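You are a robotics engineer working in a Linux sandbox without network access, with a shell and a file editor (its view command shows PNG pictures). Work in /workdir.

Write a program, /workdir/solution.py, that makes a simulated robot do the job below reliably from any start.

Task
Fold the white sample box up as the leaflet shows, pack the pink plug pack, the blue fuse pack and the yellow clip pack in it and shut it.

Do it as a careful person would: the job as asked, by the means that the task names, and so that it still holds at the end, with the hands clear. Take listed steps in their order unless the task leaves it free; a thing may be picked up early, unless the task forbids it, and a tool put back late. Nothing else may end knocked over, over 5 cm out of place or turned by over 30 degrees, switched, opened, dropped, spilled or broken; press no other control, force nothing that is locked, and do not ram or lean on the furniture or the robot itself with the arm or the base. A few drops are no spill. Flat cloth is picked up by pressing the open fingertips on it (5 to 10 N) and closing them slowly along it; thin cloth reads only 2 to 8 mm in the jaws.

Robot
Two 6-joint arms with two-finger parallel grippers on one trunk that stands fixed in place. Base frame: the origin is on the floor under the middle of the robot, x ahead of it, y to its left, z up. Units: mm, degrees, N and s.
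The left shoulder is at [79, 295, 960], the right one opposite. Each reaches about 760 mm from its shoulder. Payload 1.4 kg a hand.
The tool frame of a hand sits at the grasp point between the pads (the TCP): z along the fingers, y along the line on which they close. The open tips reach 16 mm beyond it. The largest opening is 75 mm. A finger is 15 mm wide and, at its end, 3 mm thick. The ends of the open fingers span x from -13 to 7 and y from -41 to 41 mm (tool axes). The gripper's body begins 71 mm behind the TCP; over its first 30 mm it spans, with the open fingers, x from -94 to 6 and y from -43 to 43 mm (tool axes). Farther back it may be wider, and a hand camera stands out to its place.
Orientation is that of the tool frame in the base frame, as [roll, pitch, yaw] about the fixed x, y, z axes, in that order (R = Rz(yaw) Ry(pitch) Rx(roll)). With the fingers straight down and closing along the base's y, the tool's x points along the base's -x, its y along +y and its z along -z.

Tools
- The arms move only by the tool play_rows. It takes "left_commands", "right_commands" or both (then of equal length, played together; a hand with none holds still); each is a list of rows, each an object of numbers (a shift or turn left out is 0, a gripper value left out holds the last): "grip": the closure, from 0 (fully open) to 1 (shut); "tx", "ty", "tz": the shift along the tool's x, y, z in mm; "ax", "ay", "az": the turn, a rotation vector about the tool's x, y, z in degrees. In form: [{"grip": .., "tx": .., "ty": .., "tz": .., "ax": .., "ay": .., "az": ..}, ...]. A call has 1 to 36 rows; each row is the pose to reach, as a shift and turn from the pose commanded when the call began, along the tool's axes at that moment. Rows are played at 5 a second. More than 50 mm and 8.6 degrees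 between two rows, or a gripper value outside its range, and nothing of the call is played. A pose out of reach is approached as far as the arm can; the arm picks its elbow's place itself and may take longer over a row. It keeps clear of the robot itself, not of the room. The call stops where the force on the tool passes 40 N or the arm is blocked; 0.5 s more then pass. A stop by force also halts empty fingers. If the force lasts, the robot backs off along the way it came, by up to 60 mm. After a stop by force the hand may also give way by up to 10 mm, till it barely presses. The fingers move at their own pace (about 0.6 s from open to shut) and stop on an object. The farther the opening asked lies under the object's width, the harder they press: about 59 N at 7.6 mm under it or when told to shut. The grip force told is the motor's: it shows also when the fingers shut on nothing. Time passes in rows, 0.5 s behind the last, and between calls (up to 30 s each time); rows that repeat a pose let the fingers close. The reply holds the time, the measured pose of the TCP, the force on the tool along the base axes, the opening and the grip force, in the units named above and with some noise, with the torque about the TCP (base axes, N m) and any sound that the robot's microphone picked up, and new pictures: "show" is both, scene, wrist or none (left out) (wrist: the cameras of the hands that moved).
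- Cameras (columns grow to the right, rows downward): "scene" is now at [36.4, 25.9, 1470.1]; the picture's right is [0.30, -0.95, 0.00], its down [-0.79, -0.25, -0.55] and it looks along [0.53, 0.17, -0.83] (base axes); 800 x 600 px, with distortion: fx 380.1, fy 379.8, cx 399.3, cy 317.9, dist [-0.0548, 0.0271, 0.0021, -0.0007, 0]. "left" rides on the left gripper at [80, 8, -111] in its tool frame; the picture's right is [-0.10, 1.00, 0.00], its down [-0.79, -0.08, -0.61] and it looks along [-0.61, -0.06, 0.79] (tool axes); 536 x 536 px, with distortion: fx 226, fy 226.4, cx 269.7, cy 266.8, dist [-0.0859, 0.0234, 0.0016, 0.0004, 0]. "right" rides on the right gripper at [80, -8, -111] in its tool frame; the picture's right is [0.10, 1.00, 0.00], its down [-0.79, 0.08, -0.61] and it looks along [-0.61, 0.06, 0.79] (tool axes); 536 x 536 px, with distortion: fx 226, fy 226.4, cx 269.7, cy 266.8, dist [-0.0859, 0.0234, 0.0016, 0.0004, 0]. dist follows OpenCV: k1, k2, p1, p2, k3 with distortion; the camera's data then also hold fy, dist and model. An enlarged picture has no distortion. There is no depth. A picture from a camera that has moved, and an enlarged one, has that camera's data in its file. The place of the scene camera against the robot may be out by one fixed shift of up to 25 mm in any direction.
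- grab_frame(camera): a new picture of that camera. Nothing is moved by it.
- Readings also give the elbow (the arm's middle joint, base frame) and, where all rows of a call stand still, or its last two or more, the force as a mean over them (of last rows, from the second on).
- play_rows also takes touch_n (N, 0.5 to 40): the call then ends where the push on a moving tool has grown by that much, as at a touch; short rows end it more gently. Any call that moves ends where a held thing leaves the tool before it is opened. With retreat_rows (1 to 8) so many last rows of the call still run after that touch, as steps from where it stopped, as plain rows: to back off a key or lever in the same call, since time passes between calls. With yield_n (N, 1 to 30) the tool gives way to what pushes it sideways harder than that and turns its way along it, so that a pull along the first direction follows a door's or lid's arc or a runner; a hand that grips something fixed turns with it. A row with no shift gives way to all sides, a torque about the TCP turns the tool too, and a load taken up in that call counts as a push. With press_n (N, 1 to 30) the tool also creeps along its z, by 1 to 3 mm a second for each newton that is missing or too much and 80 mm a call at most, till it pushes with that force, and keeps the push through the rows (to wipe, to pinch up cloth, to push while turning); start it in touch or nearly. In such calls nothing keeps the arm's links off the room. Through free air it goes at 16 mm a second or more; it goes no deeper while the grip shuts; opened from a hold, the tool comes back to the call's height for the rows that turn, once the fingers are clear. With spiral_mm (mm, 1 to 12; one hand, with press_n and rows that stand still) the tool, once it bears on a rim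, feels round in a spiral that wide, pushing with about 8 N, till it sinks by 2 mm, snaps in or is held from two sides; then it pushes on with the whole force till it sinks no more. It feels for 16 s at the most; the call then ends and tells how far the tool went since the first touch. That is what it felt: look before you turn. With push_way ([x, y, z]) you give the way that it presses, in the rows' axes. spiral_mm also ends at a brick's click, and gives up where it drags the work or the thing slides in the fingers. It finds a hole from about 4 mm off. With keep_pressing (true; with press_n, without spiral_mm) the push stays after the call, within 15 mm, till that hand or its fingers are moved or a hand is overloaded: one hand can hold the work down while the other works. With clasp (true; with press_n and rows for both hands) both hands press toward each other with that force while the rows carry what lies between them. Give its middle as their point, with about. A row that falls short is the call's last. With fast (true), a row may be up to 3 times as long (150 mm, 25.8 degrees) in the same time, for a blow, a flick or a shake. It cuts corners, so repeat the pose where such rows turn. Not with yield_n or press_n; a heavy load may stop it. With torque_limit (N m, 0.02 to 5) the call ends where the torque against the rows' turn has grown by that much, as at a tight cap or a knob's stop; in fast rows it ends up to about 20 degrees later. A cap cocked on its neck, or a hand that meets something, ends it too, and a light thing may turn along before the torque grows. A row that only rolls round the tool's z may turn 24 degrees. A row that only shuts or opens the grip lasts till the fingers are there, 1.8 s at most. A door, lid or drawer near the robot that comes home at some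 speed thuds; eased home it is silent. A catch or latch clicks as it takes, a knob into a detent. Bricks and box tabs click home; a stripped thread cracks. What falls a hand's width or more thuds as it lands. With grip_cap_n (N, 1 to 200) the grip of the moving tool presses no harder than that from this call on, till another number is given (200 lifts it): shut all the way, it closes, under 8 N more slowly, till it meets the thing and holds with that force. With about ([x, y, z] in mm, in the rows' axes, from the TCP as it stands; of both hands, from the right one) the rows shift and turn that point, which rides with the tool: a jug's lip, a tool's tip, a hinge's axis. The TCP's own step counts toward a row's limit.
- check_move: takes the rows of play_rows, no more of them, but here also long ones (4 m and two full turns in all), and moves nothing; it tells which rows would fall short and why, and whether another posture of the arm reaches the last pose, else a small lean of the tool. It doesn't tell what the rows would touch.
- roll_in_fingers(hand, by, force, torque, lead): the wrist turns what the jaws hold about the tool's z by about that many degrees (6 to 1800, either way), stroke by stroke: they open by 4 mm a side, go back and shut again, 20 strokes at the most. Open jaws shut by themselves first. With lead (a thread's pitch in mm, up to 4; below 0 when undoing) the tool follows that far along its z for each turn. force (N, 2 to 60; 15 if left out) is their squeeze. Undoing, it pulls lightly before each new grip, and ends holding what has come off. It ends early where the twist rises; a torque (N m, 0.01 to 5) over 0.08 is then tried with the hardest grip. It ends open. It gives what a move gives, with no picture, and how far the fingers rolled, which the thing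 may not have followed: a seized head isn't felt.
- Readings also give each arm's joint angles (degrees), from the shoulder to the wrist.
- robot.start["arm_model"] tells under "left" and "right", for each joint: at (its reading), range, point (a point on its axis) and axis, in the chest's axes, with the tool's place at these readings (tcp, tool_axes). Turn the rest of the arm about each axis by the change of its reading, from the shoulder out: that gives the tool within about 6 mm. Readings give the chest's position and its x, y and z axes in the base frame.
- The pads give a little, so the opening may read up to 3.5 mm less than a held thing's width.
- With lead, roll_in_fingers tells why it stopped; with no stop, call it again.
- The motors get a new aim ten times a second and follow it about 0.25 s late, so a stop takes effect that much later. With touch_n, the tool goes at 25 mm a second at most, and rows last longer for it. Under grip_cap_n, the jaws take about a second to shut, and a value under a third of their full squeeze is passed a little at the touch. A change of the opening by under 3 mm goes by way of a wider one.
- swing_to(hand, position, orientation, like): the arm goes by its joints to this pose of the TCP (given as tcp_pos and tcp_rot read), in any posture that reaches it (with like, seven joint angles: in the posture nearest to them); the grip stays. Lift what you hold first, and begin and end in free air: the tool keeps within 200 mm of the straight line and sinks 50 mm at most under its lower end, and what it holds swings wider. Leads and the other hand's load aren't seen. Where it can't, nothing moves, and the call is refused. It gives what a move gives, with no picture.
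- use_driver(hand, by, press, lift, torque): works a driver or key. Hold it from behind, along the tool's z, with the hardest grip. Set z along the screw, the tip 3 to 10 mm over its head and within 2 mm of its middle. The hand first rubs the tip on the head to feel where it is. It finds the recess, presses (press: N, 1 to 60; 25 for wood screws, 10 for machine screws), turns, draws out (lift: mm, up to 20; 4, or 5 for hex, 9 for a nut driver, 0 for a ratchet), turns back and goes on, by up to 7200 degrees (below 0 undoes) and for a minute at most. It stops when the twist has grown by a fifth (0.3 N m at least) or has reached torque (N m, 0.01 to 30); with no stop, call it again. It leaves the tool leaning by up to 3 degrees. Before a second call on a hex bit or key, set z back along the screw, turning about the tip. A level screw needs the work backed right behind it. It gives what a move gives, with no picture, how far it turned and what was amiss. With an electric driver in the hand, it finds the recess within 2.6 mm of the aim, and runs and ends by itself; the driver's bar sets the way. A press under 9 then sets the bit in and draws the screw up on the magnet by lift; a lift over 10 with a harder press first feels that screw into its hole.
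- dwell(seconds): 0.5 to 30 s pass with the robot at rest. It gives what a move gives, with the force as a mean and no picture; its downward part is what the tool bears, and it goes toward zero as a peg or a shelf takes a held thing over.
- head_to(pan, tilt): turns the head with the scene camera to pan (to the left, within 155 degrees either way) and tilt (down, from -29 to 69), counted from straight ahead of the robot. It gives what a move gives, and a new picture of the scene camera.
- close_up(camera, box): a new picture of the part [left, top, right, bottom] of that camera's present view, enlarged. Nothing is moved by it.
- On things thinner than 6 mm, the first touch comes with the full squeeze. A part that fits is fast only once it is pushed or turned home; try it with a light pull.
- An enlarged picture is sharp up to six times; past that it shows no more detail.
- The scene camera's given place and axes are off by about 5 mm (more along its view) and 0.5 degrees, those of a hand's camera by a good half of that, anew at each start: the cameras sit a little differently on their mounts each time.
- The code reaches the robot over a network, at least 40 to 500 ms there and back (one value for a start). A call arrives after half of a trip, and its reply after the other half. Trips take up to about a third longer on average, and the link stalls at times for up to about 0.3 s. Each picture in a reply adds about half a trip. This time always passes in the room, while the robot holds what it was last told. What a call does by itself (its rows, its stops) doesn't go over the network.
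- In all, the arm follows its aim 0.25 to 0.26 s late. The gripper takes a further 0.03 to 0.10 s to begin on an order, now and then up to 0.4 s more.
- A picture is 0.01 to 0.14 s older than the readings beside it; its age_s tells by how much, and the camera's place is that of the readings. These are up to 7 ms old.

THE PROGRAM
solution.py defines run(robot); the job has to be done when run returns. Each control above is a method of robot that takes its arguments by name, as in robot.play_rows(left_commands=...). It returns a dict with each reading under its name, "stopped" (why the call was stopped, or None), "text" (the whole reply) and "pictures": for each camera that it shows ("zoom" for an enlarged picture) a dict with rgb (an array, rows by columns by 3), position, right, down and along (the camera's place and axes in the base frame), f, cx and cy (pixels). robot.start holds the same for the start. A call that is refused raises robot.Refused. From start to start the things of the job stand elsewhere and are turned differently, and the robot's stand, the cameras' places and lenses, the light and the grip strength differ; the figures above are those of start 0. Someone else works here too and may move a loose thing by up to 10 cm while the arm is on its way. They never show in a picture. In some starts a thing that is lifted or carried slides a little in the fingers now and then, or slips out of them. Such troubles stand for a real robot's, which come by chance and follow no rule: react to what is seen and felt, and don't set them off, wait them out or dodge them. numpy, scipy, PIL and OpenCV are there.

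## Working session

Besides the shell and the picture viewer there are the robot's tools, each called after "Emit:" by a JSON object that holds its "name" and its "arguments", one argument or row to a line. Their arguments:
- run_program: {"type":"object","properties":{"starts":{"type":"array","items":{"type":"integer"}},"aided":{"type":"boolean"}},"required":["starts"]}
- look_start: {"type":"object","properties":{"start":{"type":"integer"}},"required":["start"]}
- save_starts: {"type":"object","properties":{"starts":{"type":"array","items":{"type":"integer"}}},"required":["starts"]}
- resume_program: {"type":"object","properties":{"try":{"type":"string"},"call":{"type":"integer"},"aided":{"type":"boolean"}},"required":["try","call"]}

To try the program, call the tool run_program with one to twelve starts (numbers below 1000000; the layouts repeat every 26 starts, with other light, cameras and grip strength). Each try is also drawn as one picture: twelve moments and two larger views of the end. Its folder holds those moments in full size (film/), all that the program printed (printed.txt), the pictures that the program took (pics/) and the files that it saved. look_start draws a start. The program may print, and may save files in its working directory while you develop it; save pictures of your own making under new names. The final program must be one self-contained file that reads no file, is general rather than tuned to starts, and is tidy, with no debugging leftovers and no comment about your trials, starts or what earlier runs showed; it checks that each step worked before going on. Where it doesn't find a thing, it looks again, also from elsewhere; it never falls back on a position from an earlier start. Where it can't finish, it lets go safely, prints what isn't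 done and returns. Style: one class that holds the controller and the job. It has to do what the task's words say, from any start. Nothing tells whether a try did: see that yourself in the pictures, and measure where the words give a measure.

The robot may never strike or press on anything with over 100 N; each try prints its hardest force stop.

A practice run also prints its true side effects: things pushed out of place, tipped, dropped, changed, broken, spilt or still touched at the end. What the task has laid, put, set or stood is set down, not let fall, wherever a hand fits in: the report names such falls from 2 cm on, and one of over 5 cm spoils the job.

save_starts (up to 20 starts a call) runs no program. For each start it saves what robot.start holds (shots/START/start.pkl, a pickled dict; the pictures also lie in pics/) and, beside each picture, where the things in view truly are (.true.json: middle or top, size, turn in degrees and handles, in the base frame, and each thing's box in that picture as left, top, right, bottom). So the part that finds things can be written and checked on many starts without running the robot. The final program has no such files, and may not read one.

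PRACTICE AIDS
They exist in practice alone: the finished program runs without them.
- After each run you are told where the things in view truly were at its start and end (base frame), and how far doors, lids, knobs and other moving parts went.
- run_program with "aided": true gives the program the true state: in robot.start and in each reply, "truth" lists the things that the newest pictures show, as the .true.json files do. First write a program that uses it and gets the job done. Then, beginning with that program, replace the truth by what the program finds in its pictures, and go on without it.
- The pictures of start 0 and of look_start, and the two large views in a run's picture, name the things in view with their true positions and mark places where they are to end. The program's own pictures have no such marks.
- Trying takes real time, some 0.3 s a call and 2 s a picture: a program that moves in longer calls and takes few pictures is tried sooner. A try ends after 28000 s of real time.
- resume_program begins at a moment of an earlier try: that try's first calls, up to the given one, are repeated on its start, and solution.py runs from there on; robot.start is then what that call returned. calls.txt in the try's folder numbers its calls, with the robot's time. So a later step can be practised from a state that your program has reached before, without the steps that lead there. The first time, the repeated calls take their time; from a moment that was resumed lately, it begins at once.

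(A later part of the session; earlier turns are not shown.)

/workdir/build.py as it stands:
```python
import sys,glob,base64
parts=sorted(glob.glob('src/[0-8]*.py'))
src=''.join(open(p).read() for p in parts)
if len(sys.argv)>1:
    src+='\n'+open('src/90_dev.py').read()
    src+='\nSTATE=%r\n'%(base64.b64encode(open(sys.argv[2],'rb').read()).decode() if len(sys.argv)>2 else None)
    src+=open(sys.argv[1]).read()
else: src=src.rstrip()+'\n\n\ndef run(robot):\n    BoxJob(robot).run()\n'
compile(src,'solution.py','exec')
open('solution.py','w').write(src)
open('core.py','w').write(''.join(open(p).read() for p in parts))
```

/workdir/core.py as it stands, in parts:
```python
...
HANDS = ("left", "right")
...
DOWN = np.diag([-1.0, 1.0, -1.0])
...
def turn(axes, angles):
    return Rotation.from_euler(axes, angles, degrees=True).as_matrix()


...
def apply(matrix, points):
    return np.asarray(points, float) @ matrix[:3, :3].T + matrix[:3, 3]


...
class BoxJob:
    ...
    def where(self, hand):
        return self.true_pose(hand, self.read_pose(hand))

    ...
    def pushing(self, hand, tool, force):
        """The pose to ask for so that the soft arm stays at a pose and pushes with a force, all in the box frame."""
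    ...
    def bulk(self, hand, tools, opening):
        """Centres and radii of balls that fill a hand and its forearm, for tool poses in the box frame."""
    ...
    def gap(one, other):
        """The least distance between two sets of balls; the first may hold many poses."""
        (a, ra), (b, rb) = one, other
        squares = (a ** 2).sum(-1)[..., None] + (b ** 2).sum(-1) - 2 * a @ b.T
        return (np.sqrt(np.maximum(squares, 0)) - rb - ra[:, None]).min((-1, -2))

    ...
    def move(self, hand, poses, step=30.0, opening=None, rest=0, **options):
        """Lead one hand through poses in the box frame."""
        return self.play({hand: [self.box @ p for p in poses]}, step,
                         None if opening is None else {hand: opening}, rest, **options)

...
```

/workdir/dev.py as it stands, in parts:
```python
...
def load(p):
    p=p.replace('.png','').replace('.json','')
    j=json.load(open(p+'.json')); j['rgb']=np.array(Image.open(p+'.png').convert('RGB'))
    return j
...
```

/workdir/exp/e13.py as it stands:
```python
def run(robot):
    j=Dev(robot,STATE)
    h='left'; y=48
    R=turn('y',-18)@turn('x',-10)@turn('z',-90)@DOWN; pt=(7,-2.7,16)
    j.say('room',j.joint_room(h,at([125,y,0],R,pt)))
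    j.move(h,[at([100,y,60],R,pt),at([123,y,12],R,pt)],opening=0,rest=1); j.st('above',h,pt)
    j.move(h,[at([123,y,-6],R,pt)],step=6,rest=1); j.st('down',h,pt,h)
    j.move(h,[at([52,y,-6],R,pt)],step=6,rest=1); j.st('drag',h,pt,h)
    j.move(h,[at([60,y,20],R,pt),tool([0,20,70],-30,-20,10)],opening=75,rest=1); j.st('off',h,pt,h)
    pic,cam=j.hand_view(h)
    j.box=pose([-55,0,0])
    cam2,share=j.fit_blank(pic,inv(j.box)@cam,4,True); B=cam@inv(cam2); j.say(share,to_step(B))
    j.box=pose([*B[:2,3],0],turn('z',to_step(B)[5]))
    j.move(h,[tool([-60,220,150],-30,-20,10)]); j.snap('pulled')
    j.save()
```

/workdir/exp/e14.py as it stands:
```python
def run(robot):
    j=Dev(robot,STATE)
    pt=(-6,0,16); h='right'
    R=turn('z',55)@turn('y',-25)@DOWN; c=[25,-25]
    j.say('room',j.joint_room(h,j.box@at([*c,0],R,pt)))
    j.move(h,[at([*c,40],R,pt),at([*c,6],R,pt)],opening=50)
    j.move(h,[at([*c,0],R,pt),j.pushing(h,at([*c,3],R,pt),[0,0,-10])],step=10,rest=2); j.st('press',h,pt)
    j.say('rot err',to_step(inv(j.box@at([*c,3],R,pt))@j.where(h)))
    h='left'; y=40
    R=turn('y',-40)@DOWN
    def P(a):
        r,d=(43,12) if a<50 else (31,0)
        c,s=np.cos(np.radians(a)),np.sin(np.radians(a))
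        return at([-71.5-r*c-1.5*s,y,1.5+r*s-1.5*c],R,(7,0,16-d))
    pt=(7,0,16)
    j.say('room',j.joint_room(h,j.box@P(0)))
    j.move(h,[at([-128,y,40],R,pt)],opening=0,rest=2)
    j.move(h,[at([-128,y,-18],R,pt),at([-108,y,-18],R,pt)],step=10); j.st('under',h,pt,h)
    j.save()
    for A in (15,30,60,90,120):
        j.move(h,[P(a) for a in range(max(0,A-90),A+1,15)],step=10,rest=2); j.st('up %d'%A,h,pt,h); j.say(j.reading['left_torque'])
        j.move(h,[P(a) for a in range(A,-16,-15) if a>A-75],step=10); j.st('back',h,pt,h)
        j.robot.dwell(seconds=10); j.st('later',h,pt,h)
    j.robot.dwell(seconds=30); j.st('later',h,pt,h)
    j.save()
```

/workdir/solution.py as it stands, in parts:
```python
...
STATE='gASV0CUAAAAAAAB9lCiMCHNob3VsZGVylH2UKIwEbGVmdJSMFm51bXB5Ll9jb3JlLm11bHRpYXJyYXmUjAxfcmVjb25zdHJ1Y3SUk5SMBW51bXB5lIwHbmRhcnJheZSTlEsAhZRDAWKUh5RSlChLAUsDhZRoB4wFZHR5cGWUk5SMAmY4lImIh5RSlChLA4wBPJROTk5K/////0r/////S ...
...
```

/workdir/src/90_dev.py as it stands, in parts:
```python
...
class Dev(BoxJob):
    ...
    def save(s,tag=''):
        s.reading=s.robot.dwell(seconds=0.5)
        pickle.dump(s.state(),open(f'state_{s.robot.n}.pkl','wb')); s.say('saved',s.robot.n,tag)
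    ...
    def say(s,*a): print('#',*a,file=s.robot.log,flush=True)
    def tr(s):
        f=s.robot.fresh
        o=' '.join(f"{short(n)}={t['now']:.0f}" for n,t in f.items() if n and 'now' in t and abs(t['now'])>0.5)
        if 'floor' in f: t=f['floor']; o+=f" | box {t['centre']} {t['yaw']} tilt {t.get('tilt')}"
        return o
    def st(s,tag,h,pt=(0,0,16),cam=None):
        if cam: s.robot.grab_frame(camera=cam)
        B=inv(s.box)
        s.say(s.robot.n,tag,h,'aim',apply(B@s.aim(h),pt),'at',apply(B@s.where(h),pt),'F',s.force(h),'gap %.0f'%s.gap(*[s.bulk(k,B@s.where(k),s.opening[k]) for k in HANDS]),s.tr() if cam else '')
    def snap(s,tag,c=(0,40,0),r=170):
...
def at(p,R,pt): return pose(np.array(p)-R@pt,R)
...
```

View /workdir/runs/018_start7/film.png

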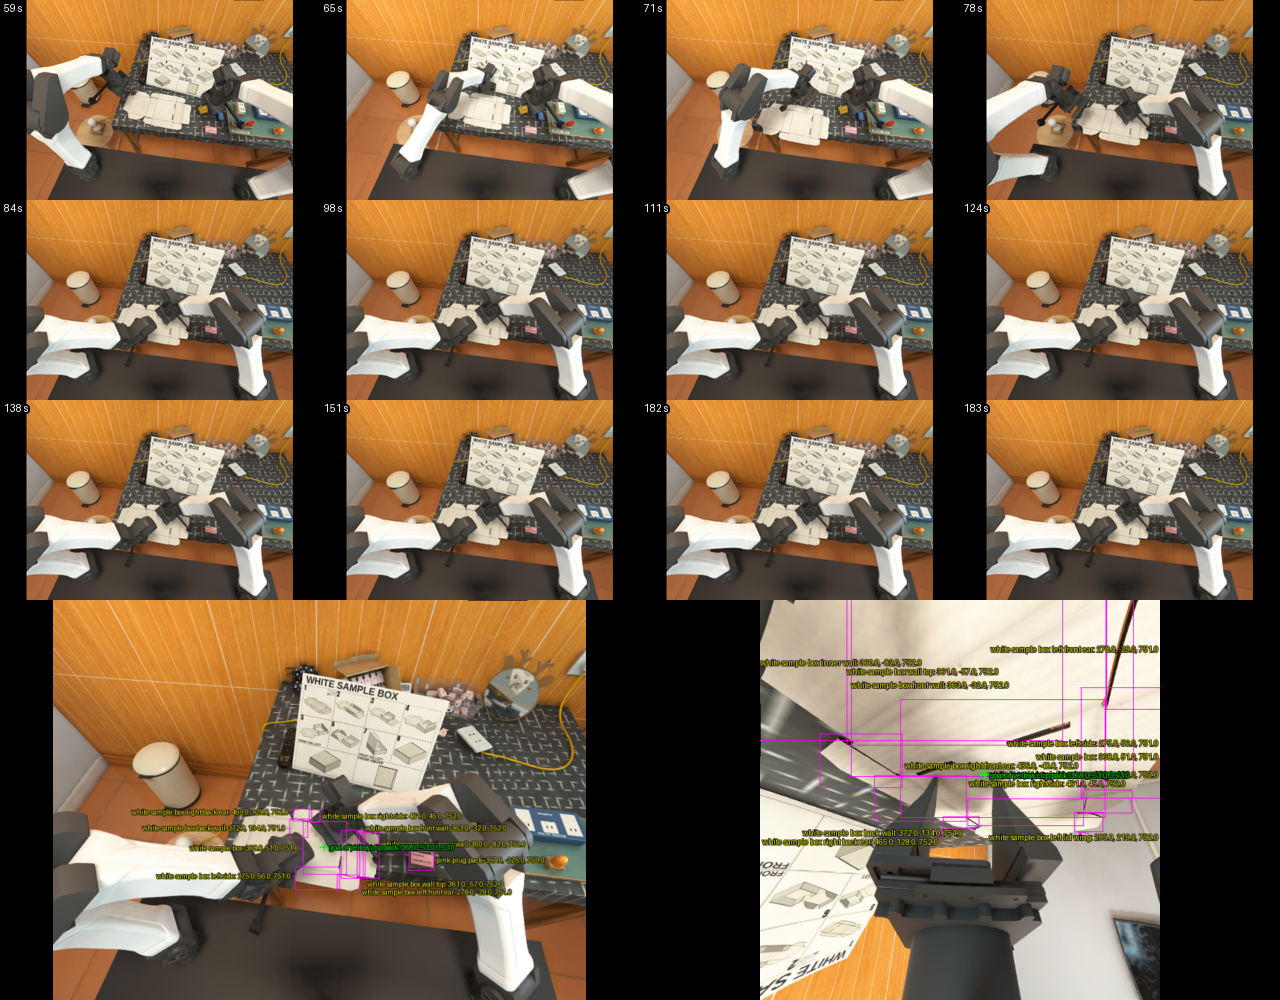

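```bash
cd /workdir
python3 - <<'E'
s=open('exp/e14.py').read()
s=s.replace("R=turn('y',-40)@DOWN","R=turn('y',-35)@turn('z',-90)@DOWN").replace("(7,0,16-d)","(0,2.7+d*.14,16-d)").replace("pt=(7,0,16)","pt=(0,2.7,16)").replace("pt=(-6,0,16)","pt=(7,0,16)")
open('exp/e14.py','w').write(s)
E
python3 build.py exp/e14.py runs/017_start7/state_48.pkl; python3 - <<'E'
import numpy as np,pickle,cv2
s=pickle.load(open('/workdir/shots/0/start.pkl','rb')); p=s['pictures']['scene']
print(s['arm_model']['left']['point'])
K=np.array([[p['f'],0,p['cx']],[0,p['fy'],p['cy']],[0,0,1]])
for uv in [(188,437),(745,590),(97,562)]:
    x,y=cv2.undistortPoints(np.array([[uv]],float),K,np.array(p['dist']))[0,0]
    d=x*np.array(p['right'])+y*np.array(p['down'])+np.array(p['along']); c=np.array(p['position'])
    print([ (c+d*(z-c[2])/d[2]).round() for z in (893,)])
E
```

```text
[[60.0, 300.0, -40.9], [79.3, 294.6, 0.0], [79.3, 294.6, 0.0], [134.5, 279.1, 257.7], [376.9, 211.2, 241.8], [415.1, 200.6, 167.9], [377.0, 210.8, 132.5]]
[array([ 97., 384., 893.])]
[array([ 142., -396.,  893.])]
[array([-78., 402., 893.])]
```

Emit:
{"name": "resume_program", "arguments": {
  "try": "runs/017_start7",
  "call": 48,
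  "aided": true
}}

```text
start 7: the program ran to its end; ended at 191 s after 39 calls; force stops 0; side effects: sample box is still touched; picture: runs/019_start7/film.png
truly, at the start (base frame, mm): white sample box middle [458.0, 43.0, 751.0], turned -5.0 degrees; pink plug pack middle [357.0, -225.0, 759.0], turned -95.0 degrees; white sample box inside top [458.0, 44.0, 753.0], turned -5.0 degrees; blue fuse pack middle [452.0, -289.0, 759.0], turned 8.0 degrees; yellow clip pack middle [484.0, -187.0, 759.0], turned -68.0 degrees; blue trial plug middle [405.0, -365.0, 794.0], turned -90.0 degrees; white sample box left side middle [365.0, 50.0, 751.0], turned to -0.0 degrees (shut 90.0, open 0.0); white sample box left front ear middle [358.0, -35.0, 751.0], turned to -0.0 degrees (shut 90.0, open 0.0); red trial plug middle [405.0, -430.0, 794.0], turned -90.0 degrees; white sample box left back ear middle [372.0, 133.0, 751.0], turned to 0.0 degrees (shut 90.0, open 0.0); white sample box inner wall middle [447.0, -90.0, 751.0], turned to 0.0 degrees (shut 90.0, open 0.0); white twin adaptor middle [507.0, -400.0, 786.0], turned -90.0 degrees; white sample box front wall middle [451.0, -40.0, 751.0], turned to -0.0 degrees (shut 90.0, open 0.0); white sample box wall top middle [449.0, -65.0, 751.0], turned to -0.0 degrees (shut 90.0, open 0.0); white sample box back wall middle [465.0, 126.0, 751.0], turned to -0.0 degrees (shut 90.0, open 0.0); white sample box left lid wing middle [389.0, 213.0, 751.0], turned to 0.0 degrees (shut 90.0, open 0.0)
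truly, at the end (base frame, mm): white sample box middle [367.0, 50.0, 751.0], turned -3.0 degrees; pink plug pack middle [357.0, -225.0, 759.0], turned -95.0 degrees; white sample box inside top [367.0, 52.0, 753.0], turned -3.0 degrees; blue fuse pack middle [452.0, -289.0, 759.0], turned 8.0 degrees; yellow clip pack middle [484.0, -187.0, 759.0], turned -68.0 degrees; white sample box left side middle [274.0, 56.0, 751.0], turned to -0.0 degrees (shut 90.0, open 0.0); white sample box left back ear middle [279.0, 138.0, 752.0], turned to 0.0 degrees (shut 90.0, open 0.0); white sample box front wall middle [362.0, -33.0, 752.0], turned to 0.0 degrees (shut 90.0, open 0.0); white sample box right side middle [460.0, 45.0, 752.0], turned to 0.1 degrees (shut 90.0, open 0.0); white sample box wall top middle [361.0, -58.0, 752.0], turned to -0.0 degrees (shut 90.0, open 0.0); white sample box right front ear middle [455.0, -40.0, 752.0], turned to 0.0 degrees (shut 90.0, open 0.0); white sample box inner wall middle [359.0, -82.0, 752.0], turned to -0.0 degrees (shut 90.0, open 0.0); white sample box back wall middle [372.0, 134.0, 751.0], turned to 0.0 degrees (shut 90.0, open 0.0); white sample box right back ear middle [465.0, 127.0, 752.0], turned to 0.1 degrees (shut 90.0, open 0.0); white sample box left front ear middle [269.0, -29.0, 751.0], turned to -0.0 degrees (shut 90.0, open 0.0); white sample box left lid wing middle [294.0, 219.0, 752.0], turned to 0.0 degrees (shut 90.0, open 0.0)
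truly, parts that move: white sample box left side turns from 90 (shut) to 0 (open) degrees: -0 at the start, -0 to -0 on the way, -0 at the end; white sample box left front ear turns from 90 (shut) to 0 (open) degrees: -0 at the start, -0 to -0 on the way, -0 at the end; white sample box left back ear turns from 90 (shut) to 0 (open) degrees: 0 at the start, 0 to 0 on the way, 0 at the end; white sample box inner wall turns from 90 (shut) to 0 (open) degrees: 0 at the start, 0 to 0 on the way, -0 at the end; white sample box front wall turns from 90 (shut) to 0 (open) degrees: -0 at the start, -0 to -0 on the way, 0 at the end; white sample box wall top turns from 90 (shut) to 0 (open) degrees: -0 at the start, -0 to -0 on the way, -0 at the end; white sample box back wall turns from 90 (shut) to 0 (open) degrees: -0 at the start, -0 to -0 on the way, 0 at the end; white sample box left lid wing turns from 90 (shut) to 0 (open) degrees: 0 at the start, 0 to 0 on the way, 0 at the end
```

```bash
cd /workdir && ./lg | cut -c1-200 | head -40
```

```text
/workdir/runs/019_start7
# room 72.66414437509819
# 50 press right aim [ -4.  -48.1 -37.2] at [ 23.5 -24.2  -0.8] F [-1.5 -1.2 15.8] gap 147 
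# rot err [ 2.   1.5  3.3 -0.7 -0.6  0.2]
# room 33.05389651393577
51 play_rows 83.4 [([-0.8, 1.0, -0.4], 0.0), ([-0.8, -1.3, 14.1], 49.9)] ["left hand out of reach, approached as far as the arm can: row 9 (row 9: the arm would meet the robot's body; short by 7.0 mm 
52 play_rows 84.9 [([2.5, 1.1, 1.8], 0.0), ([-1.0, -2.0, 14.3], 49.9)] ["left hand out of reach, approached as far as the arm can: row 4 (row 4: the arm would meet the robot's body; short by 6.0 mm an
# 53 under left aim [-118.2   53.    28.3] at [-118.2   53.    28.3] F [2.4 1.2 1.8] gap 102  | box [367.0, 50.0, 751.0] -3.0 tilt 0
# saved 54 
55 play_rows 87.2 [([2.0, 1.3, 1.1], 0.0), ([-1.2, -1.6, 13.8], 49.9)] ["left hand out of reach, approached as far as the arm can: row 1 (row 1: the arm would meet the robot's body; short by 7.0 mm an
# 56 up 15 left aim [-117.4   51.9   26.3] at [-117.4   51.9   26.3] F [1.9 1.4 1.1] gap 102  | box [367.0, 50.0, 751.0] -3.0 tilt 0
# [-0.08, 0.28, 0.15]
57 play_rows 88.5 [([1.6, 1.4, 1.4], 0.0), ([-0.6, -0.8, 14.0], 49.9)] ["left hand out of reach, approached as far as the arm can: row 2 (row 2: the arm would meet the robot's body; short by 11.0 mm a
# 58 back left aim [-115.4   49.3   19.9] at [-115.4   49.3   19.9] F [1.5 1.5 1.4] gap 101  | box [367.0, 50.0, 751.0] -3.0 tilt 0
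# 60 later left aim [-115.4   49.3   19.9] at [-115.4   49.3   19.9] F [1.5 1.5 1.4] gap 101  | box [367.0, 50.0, 751.0] -3.0 tilt 0
61 play_rows 100.6 [([2.4, 2.0, 2.2], 0.0), ([-0.5, -0.6, 13.3], 49.9)] ["left hand out of reach, approached as far as the arm can: row 1 (row 1: the arm would meet the robot's body; short by 8.0 mm a
# 62 up 30 left aim [-115.3   49.2   20. ] at [-115.3   49.2   20. ] F [2.3 2.1 2.2] gap 101  | box [367.0, 50.0, 751.0] -3.0 tilt 0
# [-0.24, 0.38, 0.05]
63 play_rows 101.7 [([0.6, 0.9, 1.3], 0.0), ([-0.8, -0.7, 13.1], 49.9)] ["left hand out of reach, approached as far as the arm can: row 1 (row 1: the arm would meet the robot's body; short by 9.0 mm a
# 64 back left aim [-115.    48.6   19.6] at [-115.    48.6   19.6] F [0.5 0.9 1.3] gap 101  | box [367.0, 50.0, 751.0] -3.0 tilt 0
# 66 later left aim [-115.    48.6   19.6] at [-115.    48.6   19.6] F [0.5 0.9 1.3] gap 101  | box [367.0, 50.0, 751.0] -3.0 tilt 0
67 play_rows 113.7 [([1.2, 2.1, 2.1], 0.0), ([-2.2, -0.9, 14.0], 49.9)] ["left hand out of reach, approached as far as the arm can: row 1 (row 1: the arm would meet the robot's body; short by 8.0 mm a
# 68 up 60 left aim [-115.    48.4   19.6] at [-115.    48.4   19.6] F [1.1 2.2 2.1] gap 101  | box [367.0, 50.0, 751.0] -3.0 tilt 0
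# [-0.17, 0.24, 0.01]
69 play_rows 116.2 [([1.4, 0.8, 2.5], 0.0), ([-1.9, -1.5, 14.1], 49.9)] ["left hand out of reach, approached as far as the arm can: row 8 (row 8: the arm would meet the robot's body; short by 5.0 mm a
# 70 back left aim [-105.1   36.7    7.9] at [-105.1   36.7    7.9] F [1.4 0.9 2.5] gap 93  | box [367.0, 50.0, 751.0] -3.0 tilt 0
# 72 later left aim [-105.1   36.7    7.9] at [-105.1   36.7    7.9] F [1.4 0.9 2.5] gap 93  | box [367.0, 50.0, 751.0] -3.0 tilt 0
73 play_rows 128.3 [([1.9, 1.1, 3.5], 0.0), ([-1.0, -1.7, 12.9], 49.9)] ["left hand out of reach, approached as far as the arm can: row 1 (row 1: the arm would meet the robot's body; short by 9.0 mm a
# 74 up 90 left aim [-105.    36.7    8. ] at [-105.    36.7    8. ] F [1.8 1.2 3.5] gap 93  | box [367.0, 50.0, 751.0] -3.0 tilt 0
# [-0.19, 0.38, -0.06]
# 76 back left aim [-104.    40.    10.9] at [-104.4   41.3   11.8] F [1.8 2.4 3.1] gap 94  | box [367.0, 50.0, 751.0] -3.0 tilt 0
# 78 later left aim [-104.    40.    10.9] at [-104.4   41.3   11.8] F [1.8 2.4 3.1] gap 94  | box [367.0, 50.0, 751.0] -3.0 tilt 0
# 80 up 120 left aim [-57.3  40.   29.1] at [-61.3  43.7  28.4] F [-0.7  0.7  0.7] gap 51  | box [367.0, 50.0, 751.0] -3.0 tilt 0
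# [0.0, 0.01, -0.02]
# 82 back left aim [-88.3  40.   27.6] at [-89.4  41.4  24.9] F [-0.8 -0.2 -0.1] gap 78  | box [367.0, 50.0, 751.0] -3.0 tilt 0
# 84 later left aim [-88.3  40.   27.6] at [-89.4  41.4  24.9] F [-0.8 -0.2 -0.1] gap 78  | box [367.0, 50.0, 751.0] -3.0 tilt 0
# 86 later left aim [-88.3  40.   27.6] at [-89.4  41.4  24.9] F [-0.8 -0.2 -0.1] gap 78  | box [367.0, 50.0, 751.0] -3.0 tilt 0
# saved 87 
```

```bash
cd /workdir
python3 - <<'E'
s=open('exp/e14.py').read()
s=s.replace("turn('y',-35)","turn('y',-16)").replace("(0,2.7+d*.14,16-d)","(0,-37.5,16-d)").replace("pt=(0,2.7,16)","pt=(0,-37.5,16)").replace("opening=0","opening=75").replace("[-128,y,-18]","[-125,y,-13]").replace("[-108,y,-18]","[-105,y,-13]").replace("(43,12)","(36,10)").replace("[-128,y,40]","[-125,y,40]")
s=s.replace("    j.save()\n    for A","    if apply(inv(j.box)@j.where(h),pt)[2]>0: return\n    j.save()\n    for A")
open('exp/e14.py','w').write(s)
E
python3 build.py exp/e14.py runs/017_start7/state_48.pkl
```

```text
(no output)
```

Emit:
{"name": "resume_program", "arguments": {
  "try": "runs/017_start7",
  "call": 48,
  "aided": true
}}

```text
start 7: the program ran to its end; ended at 84 s after 5 calls; force stops 0; side effects: sample box is still touched; picture: runs/020_start7/film.png
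truly, at the start (base frame, mm): white sample box middle [458.0, 43.0, 751.0], turned -5.0 degrees; pink plug pack middle [357.0, -225.0, 759.0], turned -95.0 degrees; white sample box inside top [458.0, 44.0, 753.0], turned -5.0 degrees; blue fuse pack middle [452.0, -289.0, 759.0], turned 8.0 degrees; yellow clip pack middle [484.0, -187.0, 759.0], turned -68.0 degrees; blue trial plug middle [405.0, -365.0, 794.0], turned -90.0 degrees; white sample box left side middle [365.0, 50.0, 751.0], turned to -0.0 degrees (shut 90.0, open 0.0); white sample box left front ear middle [358.0, -35.0, 751.0], turned to -0.0 degrees (shut 90.0, open 0.0); red trial plug middle [405.0, -430.0, 794.0], turned -90.0 degrees; white sample box left back ear middle [372.0, 133.0, 751.0], turned to 0.0 degrees (shut 90.0, open 0.0); white sample box inner wall middle [447.0, -90.0, 751.0], turned to 0.0 degrees (shut 90.0, open 0.0); white twin adaptor middle [507.0, -400.0, 786.0], turned -90.0 degrees; white sample box front wall middle [451.0, -40.0, 751.0], turned to -0.0 degrees (shut 90.0, open 0.0); white sample box wall top middle [449.0, -65.0, 751.0], turned to -0.0 degrees (shut 90.0, open 0.0); white sample box back wall middle [465.0, 126.0, 751.0], turned to -0.0 degrees (shut 90.0, open 0.0); white sample box left lid wing middle [389.0, 213.0, 751.0], turned to 0.0 degrees (shut 90.0, open 0.0)
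truly, at the end (base frame, mm): white sample box middle [367.0, 50.0, 751.0], turned -3.0 degrees; pink plug pack middle [357.0, -225.0, 759.0], turned -95.0 degrees; white sample box inside top [367.0, 52.0, 753.0], turned -3.0 degrees; white sample box front wall middle [362.0, -33.0, 751.0], turned to 0.0 degrees (shut 90.0, open 0.0); white sample box right side middle [460.0, 44.0, 752.0], turned to 0.1 degrees (shut 90.0, open 0.0); white sample box left back ear middle [279.0, 138.0, 752.0], turned to 0.0 degrees (shut 90.0, open 0.0); white sample box wall top middle [360.0, -58.0, 752.0], turned to 0.0 degrees (shut 90.0, open 0.0); white sample box right front ear middle [454.0, -41.0, 752.0], turned to 0.0 degrees (shut 90.0, open 0.0); white sample box left side middle [274.0, 55.0, 751.0], turned to -0.0 degrees (shut 90.0, open 0.0); white sample box inner wall middle [359.0, -83.0, 752.0], turned to -0.0 degrees (shut 90.0, open 0.0); white sample box back wall middle [372.0, 133.0, 751.0], turned to 0.0 degrees (shut 90.0, open 0.0); white sample box left lid wing middle [294.0, 219.0, 752.0], turned to 0.0 degrees (shut 90.0, open 0.0); white sample box right back ear middle [464.0, 127.0, 752.0], turned to 0.1 degrees (shut 90.0, open 0.0); white sample box left front ear middle [269.0, -30.0, 751.0], turned to 0.0 degrees (shut 90.0, open 0.0); white sample box lid middle [376.0, 211.0, 752.0], turned to -0.0 degrees (shut 90.0, open 0.0); white sample box right lid wing middle [459.0, 209.0, 752.0], turned to 0.0 degrees (shut 90.0, open 0.0)
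truly, parts that move: white sample box left side turns from 90 (shut) to 0 (open) degrees: -0 at the start, -0 to -0 on the way, -0 at the end; white sample box left front ear turns from 90 (shut) to 0 (open) degrees: -0 at the start, -0 to -0 on the way, 0 at the end; white sample box left back ear turns from 90 (shut) to 0 (open) degrees: 0 at the start, 0 to 0 on the way, 0 at the end; white sample box inner wall turns from 90 (shut) to 0 (open) degrees: 0 at the start, 0 to 0 on the way, -0 at the end; white sample box front wall turns from 90 (shut) to 0 (open) degrees: -0 at the start, -0 to -0 on the way, 0 at the end; white sample box wall top turns from 90 (shut) to 0 (open) degrees: -0 at the start, -0 to -0 on the way, 0 at the end; white sample box back wall turns from 90 (shut) to 0 (open) degrees: -0 at the start, -0 to -0 on the way, 0 at the end; white sample box left lid wing turns from 90 (shut) to 0 (open) degrees: 0 at the start, 0 to 0 on the way, 0 at the end
```

```bash
cd /workdir && ./lg | cut -c1-160 | head -40
```

```text
/workdir/runs/020_start7
# room 72.66414437509819
# 50 press right aim [ -4.  -48.1 -37.2] at [ 23.5 -24.2  -0.8] F [-1.5 -1.2 15.8] gap 147 
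# rot err [ 2.   1.5  3.3 -0.7 -0.6  0.2]
# room 49.92452039465084
51 play_rows 83.2 [([-1.7, 1.3, -0.9], 74.6), ([-0.5, -1.6, 13.8], 49.9)] ['left hand out of reach, approached as far as the arm can: row 8 (row 8: the arm woul
52 play_rows 84.1 [([-0.2, 0.9, 1.0], 74.6), ([-1.0, -0.4, 15.1], 49.9)] ['left hand out of reach, approached as far as the arm can: row 1 (row 1: the arm would
# 53 under left aim [-122.3   61.3   54.9] at [-122.3   61.3   54.9] F [-0.3  0.9  1. ] gap 31  | box [367.0, 50.0, 751.0] -3.0 tilt 0
```

```bash
cd /workdir && grep -h "out of reach" runs/020_start7/log.txt | cut -c100-400; python3 -c "
import pickle
for n,c,r in pickle.load(open('runs/020_start7/calls.pkl','rb'))[-1:]+pickle.load(open('runs/019_start7/calls.pkl','rb'))[2:9]:
    print(n,r['left_tcp_pos'],r['left_tcp_rot'],r['left_joint angles'],r['right_tcp_pos'],r['right_joint angles'])
"; ls runs/020_start7/film
```

```text
 approached as far as the arm can: row 8 (row 8: the arm would meet the other arm; short by 4.0 mm and 1.0 degrees)'] 
approached as far as the arm can: row 1 (row 1: the arm would meet the other arm; short by 10.0 mm and 1.0 degrees)'] 
52 [287.8, 126.9, 832.4] [165.8, 1.0, 94.0] [48.8, 11.8, 0.0, 128.7, 30.0, 100.7, -38.0] [383.2, 34.9, 778.2] [43.7, 39.1, 0.0, 103.3, 7.6, 82.2, -5.1]
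51 [250.2, 130.8, 819.6] [148.2, 1.4, 93.1] [64.0, 7.0, 0.0, 145.1, 13.1, 118.5, -26.3] [383.2, 34.9, 778.2] [43.7, 39.1, 0.0, 103.3, 7.6, 82.2, -5.1]
52 [250.9, 113.8, 793.1] [145.8, 0.5, 91.1] [66.9, 16.3, 0.0, 144.3, 4.7, 121.3, -25.9] [383.2, 34.9, 778.2] [43.7, 39.1, 0.0, 103.3, 7.6, 82.2, -5.1]
55 [251.6, 112.7, 791.0] [145.6, 0.5, 90.8] [67.0, 16.8, 0.0, 144.4, 3.9, 121.3, -26.3] [383.2, 35.0, 778.2] [43.7, 39.1, 0.0, 103.3, 7.6, 82.2, -5.1]
57 [253.4, 109.9, 784.6] [145.5, -0.5, 89.5] [67.2, 19.1, 0.0, 143.9, 2.2, 121.6, -27.6] [383.2, 35.0, 778.2] [43.7, 39.1, 0.0, 103.4, 7.6, 82.2, -5.1]
61 [253.5, 109.8, 784.7] [145.5, -0.5, 89.5] [67.2, 19.1, 0.0, 143.9, 2.2, 121.6, -27.7] [383.2, 35.0, 778.2] [43.7, 39.0, 0.0, 103.5, 7.4, 82.2, -5.1]
63 [253.7, 109.2, 784.3] [145.4, -0.6, 89.2] [67.2, 19.2, 0.0, 143.8, 2.0, 121.6, -28.0] [383.2, 35.0, 778.2] [43.7, 39.0, 0.0, 103.5, 7.4, 82.2, -5.1]
67 [253.7, 109.0, 784.3] [145.4, -0.6, 89.2] [67.2, 19.3, 0.0, 143.8, 2.0, 121.6, -28.0] [383.2, 35.1, 778.2] [43.7, 39.0, 0.0, 103.5, 7.3, 82.1, -5.1]
00_75s.png
01_75s.png
02_75s.png
03_81s.png
04_81s.png
05_81s.png
06_81s.png
07_81s.png
08_81s.png
09_84s.png
10_84s.png
11_84s.png
```

```bash
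cd /workdir
sed -i "s/R=turn('z',55)@turn('y',-25)@DOWN; c=\[25,-25\]/R=turn('z',85)@turn('y',-30)@DOWN; c=[35,-40]/; s/-37.5,16/-15,16/g; s/opening=75/opening=30/" exp/e14.py
python3 build.py exp/e14.py runs/017_start7/state_48.pkl
```

```text
(no output)
```

Emit:
{"name": "resume_program", "arguments": {
  "try": "runs/017_start7",
  "call": 48,
  "aided": true
}}

```text
start 7: the program ran to its end; ended at 194 s after 39 calls; force stops 0; side effects: sample box is still touched; picture: runs/021_start7/film.png
truly, at the start (base frame, mm): white sample box middle [458.0, 43.0, 751.0], turned -5.0 degrees; pink plug pack middle [357.0, -225.0, 759.0], turned -95.0 degrees; white sample box inside top [458.0, 44.0, 753.0], turned -5.0 degrees; blue fuse pack middle [452.0, -289.0, 759.0], turned 8.0 degrees; yellow clip pack middle [484.0, -187.0, 759.0], turned -68.0 degrees; blue trial plug middle [405.0, -365.0, 794.0], turned -90.0 degrees; white sample box left side middle [365.0, 50.0, 751.0], turned to -0.0 degrees (shut 90.0, open 0.0); white sample box left front ear middle [358.0, -35.0, 751.0], turned to -0.0 degrees (shut 90.0, open 0.0); red trial plug middle [405.0, -430.0, 794.0], turned -90.0 degrees; white sample box left back ear middle [372.0, 133.0, 751.0], turned to 0.0 degrees (shut 90.0, open 0.0); white sample box inner wall middle [447.0, -90.0, 751.0], turned to 0.0 degrees (shut 90.0, open 0.0); white twin adaptor middle [507.0, -400.0, 786.0], turned -90.0 degrees; white sample box front wall middle [451.0, -40.0, 751.0], turned to -0.0 degrees (shut 90.0, open 0.0); white sample box wall top middle [449.0, -65.0, 751.0], turned to -0.0 degrees (shut 90.0, open 0.0); white sample box back wall middle [465.0, 126.0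, 751.0], turned to -0.0 degrees (shut 90.0, open 0.0); white sample box left lid wing middle [389.0, 213.0, 751.0], turned to 0.0 degrees (shut 90.0, open 0.0)
truly, at the end (base frame, mm): white sample box middle [369.0, 52.0, 751.0], turned -4.0 degrees; pink plug pack middle [357.0, -225.0, 759.0], turned -95.0 degrees; white sample box inside top [369.0, 53.0, 753.0], turned -4.0 degrees; blue fuse pack middle [452.0, -289.0, 759.0], turned 8.0 degrees; yellow clip pack middle [484.0, -187.0, 759.0], turned -68.0 degrees; white sample box front wall middle [363.0, -31.0, 752.0], turned to 0.1 degrees (shut 90.0, open 0.0); white sample box right front ear middle [455.0, -40.0, 752.0], turned to 0.0 degrees (shut 90.0, open 0.0); white sample box right side middle [462.0, 45.0, 752.0], turned to 0.2 degrees (shut 90.0, open 0.0); white sample box left side middle [276.0, 58.0, 749.0], turned to -5.4 degrees (shut 90.0, open 0.0); white sample box wall top middle [361.0, -56.0, 752.0], turned to -0.0 degrees (shut 90.0, open 0.0); white sample box left back ear middle [282.0, 141.0, 750.0], turned to 0.0 degrees (shut 90.0, open 0.0); white sample box back wall middle [375.0, 135.0, 752.0], turned to 0.0 degrees (shut 90.0, open 0.0); white sample box inner wall middle [359.0, -81.0, 752.0], turned to -0.0 degrees (shut 90.0, open 0.0); white sample box left front ear middle [270.0, -27.0, 749.0], turned to -0.0 degrees (shut 90.0, open 0.0); white sample box right back ear middle [467.0, 128.0, 752.0], turned to 0.1 degrees (shut 90.0, open 0.0); white sample box left lid wing middle [298.0, 221.0, 752.0], turned to 0.0 degrees (shut 90.0, open 0.0)
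truly, parts that move: white sample box left side turns from 90 (shut) to 0 (open) degrees: -0 at the start, -16.2 to -0 on the way, -5.4 at the end; white sample box left front ear turns from 90 (shut) to 0 (open) degrees: -0 at the start, -0 to -0 on the way, -0 at the end; white sample box left back ear turns from 90 (shut) to 0 (open) degrees: 0 at the start, 0 to 0 on the way, 0 at the end; white sample box inner wall turns from 90 (shut) to 0 (open) degrees: 0 at the start, 0 to 0 on the way, -0 at the end; white sample box front wall turns from 90 (shut) to 0 (open) degrees: -0 at the start, -0 to 0.1 on the way, 0.1 at the end; white sample box wall top turns from 90 (shut) to 0 (open) degrees: -0 at the start, -0 to -0 on the way, -0 at the end; white sample box back wall turns from 90 (shut) to 0 (open) degrees: -0 at the start, -0 to 0.1 on the way, 0 at the end; white sample box left lid wing turns from 90 (shut) to 0 (open) degrees: 0 at the start, 0 to 0 on the way, 0 at the end
```

```bash
cd /workdir && ./lg | cut -c1-230 | head -40
```

```text
/workdir/runs/021_start7
# room 64.1039858350068
# 50 press right aim [  7.5 -62.9 -35.5] at [ 33.5 -39.1  -0.8] F [-1.5 -2.3 15.5] gap 183 
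# rot err [ 1.7  1.3  3.5 -0.6 -1.7  0.4]
# room 46.21346083701647
# 53 under left aim [-105.   40.  -13.] at [-121.9   40.1  -10.6] F [-8.   0.1  7.6] gap 72 NS=-16 | box [367.0, 50.0, 751.0] -3.0 tilt 0
# saved 54 
# 56 up 15 left aim [-103.9   40.    -0.2] at [-113.3   42.5   -3.9] F [-0.7 -0.7 -0.9] gap 65 NS=-3 | box [367.0, 50.0, 751.0] -4.0 tilt 0
# [-0.01, 0.06, 0.0]
# 58 back left aim [-103.1   40.   -18.9] at [-112.7   42.5   -8.4] F [-5.7  0.2 12.2] gap 65 NS=-14 | box [367.0, 50.0, 751.0] -4.0 tilt 0
# 60 later left aim [-103.1   40.   -18.9] at [-112.7   42.5   -8.4] F [-5.7  0.2 12.2] gap 65 NS=-14 | box [368.0, 50.0, 751.0] -4.0 tilt 0
# 62 up 30 left aim [-100.7   40.     8.6] at [-110.3   45.4    2.6] F [-1.3 -0.6 -1.9] gap 63 NS=-1 | box [368.0, 51.0, 751.0] -4.0 tilt 0
# [-0.01, 0.06, 0.02]
# 64 back left aim [-103.1   40.   -18.9] at [-102.9   39.4   -7.5] F [-4.3  1.7 10.6] gap 58 NS=-16 | box [368.0, 51.0, 751.0] -4.0 tilt 0
# 66 later left aim [-103.1   40.   -18.9] at [-102.9   39.4   -7.5] F [-4.3  1.7 10.6] gap 58 NS=-16 | box [368.0, 51.0, 751.0] -4.0 tilt 0
# 68 up 60 left aim [-88.3  40.   27.6] at [-90.   41.4  25.3] F [-0.1  0.1 -1. ] gap 48 NS=-5 | box [368.0, 51.0, 751.0] -4.0 tilt 0
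# [-0.02, 0.01, 0.0]
# 70 back left aim [-104.7   40.    -9.6] at [-102.9   39.    -5.3] F [ 0.3 -0.1  2.9] gap 59 NS=-14 | box [368.0, 51.0, 751.0] -4.0 tilt 0
# 72 later left aim [-104.7   40.    -9.6] at [-102.9   39.    -5.3] F [ 0.3 -0.1  2.9] gap 59 NS=-14 | box [369.0, 51.0, 751.0] -4.0 tilt 0
# 74 up 90 left aim [-73.   40.   32.5] at [-73.8  39.3  31.7] F [-1.2  1.2  0.5] gap 33 NS=-5 | box [369.0, 51.0, 751.0] -4.0 tilt 0
# [0.01, 0.0, 0.01]
# 76 back left aim [-100.7   40.     8.6] at [-101.    39.9   10.8] F [ 0.8 -0.3  0.1] gap 57 NS=-5 | box [369.0, 51.0, 751.0] -4.0 tilt 0
# 78 later left aim [-100.7   40.     8.6] at [-101.    39.9   10.8] F [ 0.8 -0.3  0.1] gap 57 NS=-5 | box [369.0, 51.0, 751.0] -4.0 tilt 0
79 play_rows 149.6 [([-0.9, 0.7, -0.2], 30.4), ([-0.2, -1.8, 11.7], 49.9)] ['left hand out of reach, approached as far as the arm can: row 8 (row 8: the arm would meet the other arm; short by 9.0 mm and 0.0 degrees)'] 
# 80 up 120 left aim [-65.8  40.8  33.2] at [-65.8  40.8  33.2] F [-0.9  0.6 -0.2] gap 25 NS=-5 | box [369.0, 51.0, 751.0] -4.0 tilt 0
# [0.02, 0.01, 0.04]
81 play_rows 150.7 [([-0.3, 1.5, 0.0], 30.4), ([-1.4, -0.8, 11.4], 49.9)] ['left hand out of reach, approached as far as the arm can: row 1 (row 1: the arm would meet the other arm; short by 9.0 mm and 0.0 degrees)'] 
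# 82 back left aim [-65.8  40.8  33.2] at [-65.8  40.8  33.2] F [-0.4  1.5  0. ] gap 25 NS=-5 | box [369.0, 51.0, 751.0] -4.0 tilt 0
# 84 later left aim [-65.8  40.8  33.2] at [-65.8  40.8  33.2] F [-0.4  1.5  0. ] gap 25 NS=-5 | box [369.0, 51.0, 751.0] -4.0 tilt 0
# 86 later left aim [-65.8  40.8  33.2] at [-65.8  40.8  33.2] F [-0.4  1.5  0. ] gap 25 NS=-5 | box [369.0, 52.0, 751.0] -4.0 tilt 0
# saved 87 
```

```bash
cd /workdir && cat > exp/e14.py <<'E'
def run(robot):
    j=Dev(robot,STATE)
    pt=(7,0,16); h='right'
    R=turn('z',100)@turn('y',-35)@DOWN; c=[35,-45]
    j.move(h,[at([*c,40],R,pt),at([*c,6],R,pt)],opening=50)
    j.move(h,[at([*c,0],R,pt),j.pushing(h,at([*c,3],R,pt),[0,0,-9])],step=10,rest=2); j.st('press',h,pt)
    h='left'; y=45
    R=turn('y',-20)@turn('x',-15)@turn('z',-90)@DOWN
    def P(a):
        r,d=(36,10) if a<50 else (31,0)
        c,s=np.cos(np.radians(a)),np.sin(np.radians(a))
        return at([-71.5-r*c-1.5*s,y,1.5+r*s-1.5*c],R,(0,-37.5,16-d))
    pt=(0,-37.5,16)
    j.move(h,[at([-125,y,40],R,pt)],opening=75,rest=2)
    j.move(h,[at([-125,y,-13],R,pt),at([-105,y,-13],R,pt)],step=10); j.st('under',h,pt,h)
    if apply(inv(j.box)@j.where(h),pt)[2]>0: return
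    j.save()
    for A in (15,30,60,90,120):
        j.move(h,[P(a) for a in range(max(0,A-75),A+1,15)],step=10,rest=2); j.st('up %d'%A,h,pt,h); j.say(j.reading['left_torque'])
        j.move(h,[P(a) for a in range(A,-1,-15) if a>A-60],step=10); j.st('back',h,pt,h)
        j.robot.dwell(seconds=10); j.st('later',h,pt,h)
    j.robot.dwell(seconds=30); j.st('later',h,pt,h)
    j.save()
E
python3 - <<'E'
s=open('/workdir/src/90_dev.py').read()
s=s.replace("'gap %.0f'%s.gap(*[s.bulk(k,B@s.where(k),s.opening[k]) for k in HANDS])","'gap %.0f/%.0f'%tuple(s.gap(*[s.bulk(k,B@f(k),s.opening[k]) for k in HANDS]) for f in (s.where,s.aim))")
open('/workdir/src/90_dev.py','w').write(s)
E
python3 build.py exp/e14.py runs/017_start7/state_48.pkl
```

```text
(no output)
```

Emit:
{"name": "resume_program", "arguments": {
  "try": "runs/017_start7",
  "call": 48,
  "aided": true
}}

```text
start 7: the program ran to its end; ended at 194 s after 39 calls; force stops 0; side effects: sample box is still touched; picture: runs/022_start7/film.png
truly, at the start (base frame, mm): white sample box middle [458.0, 43.0, 751.0], turned -5.0 degrees; pink plug pack middle [357.0, -225.0, 759.0], turned -95.0 degrees; white sample box inside top [458.0, 44.0, 753.0], turned -5.0 degrees; blue fuse pack middle [452.0, -289.0, 759.0], turned 8.0 degrees; yellow clip pack middle [484.0, -187.0, 759.0], turned -68.0 degrees; blue trial plug middle [405.0, -365.0, 794.0], turned -90.0 degrees; white sample box left side middle [365.0, 50.0, 751.0], turned to -0.0 degrees (shut 90.0, open 0.0); white sample box left front ear middle [358.0, -35.0, 751.0], turned to -0.0 degrees (shut 90.0, open 0.0); red trial plug middle [405.0, -430.0, 794.0], turned -90.0 degrees; white sample box left back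 ear middle [372.0, 133.0, 751.0], turned to 0.0 degrees (shut 90.0, open 0.0); white sample box inner wall middle [447.0, -90.0, 751.0], turned to 0.0 degrees (shut 90.0, open 0.0); white twin adaptor middle [507.0, -400.0, 786.0], turned -90.0 degrees; white sample box front wall middle [451.0, -40.0, 751.0], turned to -0.0 degrees (shut 90.0, open 0.0); white sample box wall top middle [449.0, -65.0, 751.0], turned to -0.0 degrees (shut 90.0, open 0.0); white sample box back wall middle [465.0, 126.0, 751.0], turned to -0.0 degrees (shut 90.0, open 0.0); white sample box left lid wing middle [389.0, 213.0, 751.0], turned to 0.0 degrees (shut 90.0, open 0.0)
truly, at the end (base frame, mm): white sample box middle [369.0, 53.0, 751.0], turned -5.0 degrees; pink plug pack middle [357.0, -225.0, 759.0], turned -95.0 degrees; white sample box inside top [369.0, 54.0, 753.0], turned -5.0 degrees; blue fuse pack middle [452.0, -289.0, 759.0], turned 8.0 degrees; yellow clip pack middle [484.0, -187.0, 759.0], turned -68.0 degrees; white sample box front wall middle [361.0, -30.0, 752.0], turned to 0.2 degrees (shut 90.0, open 0.0); white sample box right front ear middle [454.0, -40.0, 752.0], turned to 0.2 degrees (shut 90.0, open 0.0); white sample box wall top middle [359.0, -55.0, 752.0], turned to -0.0 degrees (shut 90.0, open 0.0); white sample box right side middle [461.0, 45.0, 752.0], turned to 0.1 degrees (shut 90.0, open 0.0); white sample box left back ear middle [283.0, 143.0, 751.0], turned to 0.0 degrees (shut 90.0, open 0.0); white sample box left side middle [276.0, 61.0, 751.0], turned to -1.4 degrees (shut 90.0, open 0.0); white sample box back wall middle [376.0, 136.0, 751.0], turned to -0.0 degrees (shut 90.0, open 0.0); white sample box inner wall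 middle [357.0, -79.0, 752.0], turned to -0.0 degrees (shut 90.0, open 0.0); white sample box left front ear middle [269.0, -24.0, 751.0], turned to -0.0 degrees (shut 90.0, open 0.0); white sample box left lid wing middle [300.0, 223.0, 752.0], turned to 0.0 degrees (shut 90.0, open 0.0); white sample box lid middle [382.0, 213.0, 751.0], turned to 0.0 degrees (shut 90.0, open 0.0)
truly, parts that move: white sample box left side turns from 90 (shut) to 0 (open) degrees: -0 at the start, -2.8 to 5 on the way, -1.4 at the end; white sample box left front ear turns from 90 (shut) to 0 (open) degrees: -0 at the start, -0 to -0 on the way, -0 at the end; white sample box left back ear turns from 90 (shut) to 0 (open) degrees: 0 at the start, 0 to 0 on the way, 0 at the end; white sample box inner wall turns from 90 (shut) to 0 (open) degrees: 0 at the start, 0 to 0 on the way, -0 at the end; white sample box front wall turns from 90 (shut) to 0 (open) degrees: -0 at the start, -0 to 0.2 on the way, 0.2 at the end; white sample box wall top turns from 90 (shut) to 0 (open) degrees: -0 at the start, -0 to -0 on the way, -0 at the end; white sample box back wall turns from 90 (shut) to 0 (open) degrees: -0 at the start, -0.1 to -0 on the way, -0 at the end; white sample box left lid wing turns from 90 (shut) to 0 (open) degrees: 0 at the start, 0 to 0 on the way, 0 at the end
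```

```bash
cd /workdir && ./lg | cut -c1-230 | head -40
```

```text
/workdir/runs/022_start7
# 50 press right aim [ 15.6 -62.3 -29.8] at [ 33.7 -44.5  -0.4] F [-0.5 -2.7 13. ] gap 203/222 
# 53 under left aim [-105.   45.  -13.] at [-110.8   47.5  -14.1] F [-1.6  0.   0.1] gap 33/24 NS=-1 | box [367.0, 50.0, 751.0] -3.0 tilt 0
# saved 54 
# 56 up 15 left aim [-103.4   42.4    0.3] at [-112.2   48.6   -4.9] F [-0.9  0.1 -2.5] gap 31/29 NS=4 | box [367.0, 50.0, 751.0] -4.0 tilt 0
# [-0.01, -0.02, 0.04]
# 58 back left aim [-104.2   42.4   -9.1] at [-112.    48.4   -9.6] F [-1.6  0.3  0.9] gap 32/24 NS=-1 | box [367.0, 50.0, 751.0] -4.0 tilt 0
# 60 later left aim [-104.2   42.4   -9.1] at [-112.    48.4   -9.6] F [-1.6  0.3  0.9] gap 32/24 NS=-1 | box [367.0, 50.0, 751.0] -4.0 tilt 0
# 62 up 30 left aim [-100.1   42.4    9.1] at [-112.7   50.6    1.8] F [-2.   0.6 -2.6] gap 31/31 NS=5 | box [368.0, 51.0, 752.0] -4.0 tilt 0
# [-0.04, -0.05, -0.02]
# 64 back left aim [-104.2   42.4   -9.1] at [-111.    48.8  -11. ] F [-1.5  0.6  2. ] gap 31/24 NS=-2 | box [368.0, 51.0, 751.0] -4.0 tilt 0
# 66 later left aim [-104.2   42.4   -9.1] at [-111.    48.8  -11. ] F [-1.5  0.6  2. ] gap 31/24 NS=-2 | box [368.0, 51.0, 751.0] -4.0 tilt 0
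# 68 up 60 left aim [-88.3  45.   27.6] at [-90.8  45.3  25.9] F [-0.1 -0.2 -0.8] gap 24/34 NS=1 | box [369.0, 52.0, 751.0] -5.0 tilt 0
# [-0.01, 0.0, 0.03]
# 70 back left aim [-103.4   42.4    0.3] at [-102.5   41.1    2.8] F [0.7 0.3 0.7] gap 25/29 NS=-3 | box [369.0, 52.0, 751.0] -5.0 tilt 0
# 72 later left aim [-103.4   42.4    0.3] at [-102.5   41.1    2.8] F [0.7 0.3 0.7] gap 25/29 NS=-3 | box [369.0, 52.0, 751.0] -5.0 tilt 0
# 74 up 90 left aim [-73.   45.   32.5] at [-73.9  44.3  33.5] F [-0.9  0.4  0.2] gap 17/31 NS=-2 | box [369.0, 52.0, 751.0] -5.0 tilt 0
# [0.04, 0.0, 0.02]
# 76 back left aim [-94.7  42.4  16.8] at [-94.4  42.1  20.1] F [-0.2 -0.4 -0.3] gap 24/31 NS=-1 | box [369.0, 52.0, 751.0] -5.0 tilt 0
# 78 later left aim [-94.7  42.4  16.8] at [-94.4  42.1  20.1] F [-0.2 -0.4 -0.3] gap 24/31 NS=-1 | box [369.0, 52.0, 751.0] -5.0 tilt 0
# 80 up 120 left aim [-57.3  45.   29.1] at [-57.4  45.6  30.1] F [-1.5  0.8  0.2] gap 7/26 NS=-1 | box [369.0, 52.0, 751.0] -5.0 tilt 0
# [-0.01, -0.03, 0.0]
# 82 back left aim [-81.   45.   31.1] at [-81.   44.4  29.1] F [ 1.2 -0.8 -0.8] gap 19/33 NS=-1 | box [369.0, 52.0, 751.0] -5.0 tilt 0
# 84 later left aim [-81.   45.   31.1] at [-81.   44.4  29.1] F [ 1.2 -0.8 -0.8] gap 19/33 NS=-1 | box [369.0, 53.0, 751.0] -5.0 tilt 0
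# 86 later left aim [-81.   45.   31.1] at [-81.   44.4  29.1] F [ 1.2 -0.8 -0.8] gap 19/33 NS=-1 | box [369.0, 53.0, 751.0] -5.0 tilt 0
# saved 87 
```

```bash
cd /workdir
cat > exp/e15.py <<'E'
def run(robot):
    j=Dev(robot,STATE)
    h='left'; y=45
    R=turn('y',-20)@turn('x',-15)@turn('z',-90)@DOWN
    pt=(0,-37.5,4)
    def arc(a,r=43): return np.array([-71.5-r*np.cos(np.radians(a)),y,r*np.sin(np.radians(a))])
    def frc(a,n,t): c,s=np.cos(np.radians(a)),np.sin(np.radians(a)); return np.array([c*n+s*t,0,-s*n+c*t])
    P=lambda a,n,t,r=43: j.pushing(h,at(arc(a,r),R,pt),frc(a,n,t))
    j.move(h,[P(0,4,0),P(0,4,2),P(10,4,3),P(20,4,3),P(30,3,3)],step=30); j.st('30',h,pt,h); j.say(j.reading['left_torque'])
    j.move(h,[P(45,2,3),P(60,1,3)],step=30); j.st('60',h,pt,h); j.say(j.reading['left_torque'])
    j.move(h,[P(45,0,0),P(30,0,0,52)],step=15); j.st('back',h,pt,h)
    j.robot.dwell(seconds=10); j.st('later',h,pt,h)
    for A in (90,110):
        j.move(h,[P(50,0,1),P(70,0,3),P(A,0,3)],step=15); j.st('up',h,pt,h); j.say(j.reading['left_torque'])
        j.move(h,[P(70,0,0),P(40,0,0,50)],step=15); j.st('back',h,pt,h)
        j.robot.dwell(seconds=10); j.st('later',h,pt,h)
    j.robot.dwell(seconds=30); j.st('later',h,pt,h)
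    j.save()
E
sed -i "s/{t\['now'\]:.0f}/{t['now']:.1f}/" src/90_dev.py
python3 build.py exp/e15.py runs/022_start7/state_54.pkl
```

```text
(no output)
```

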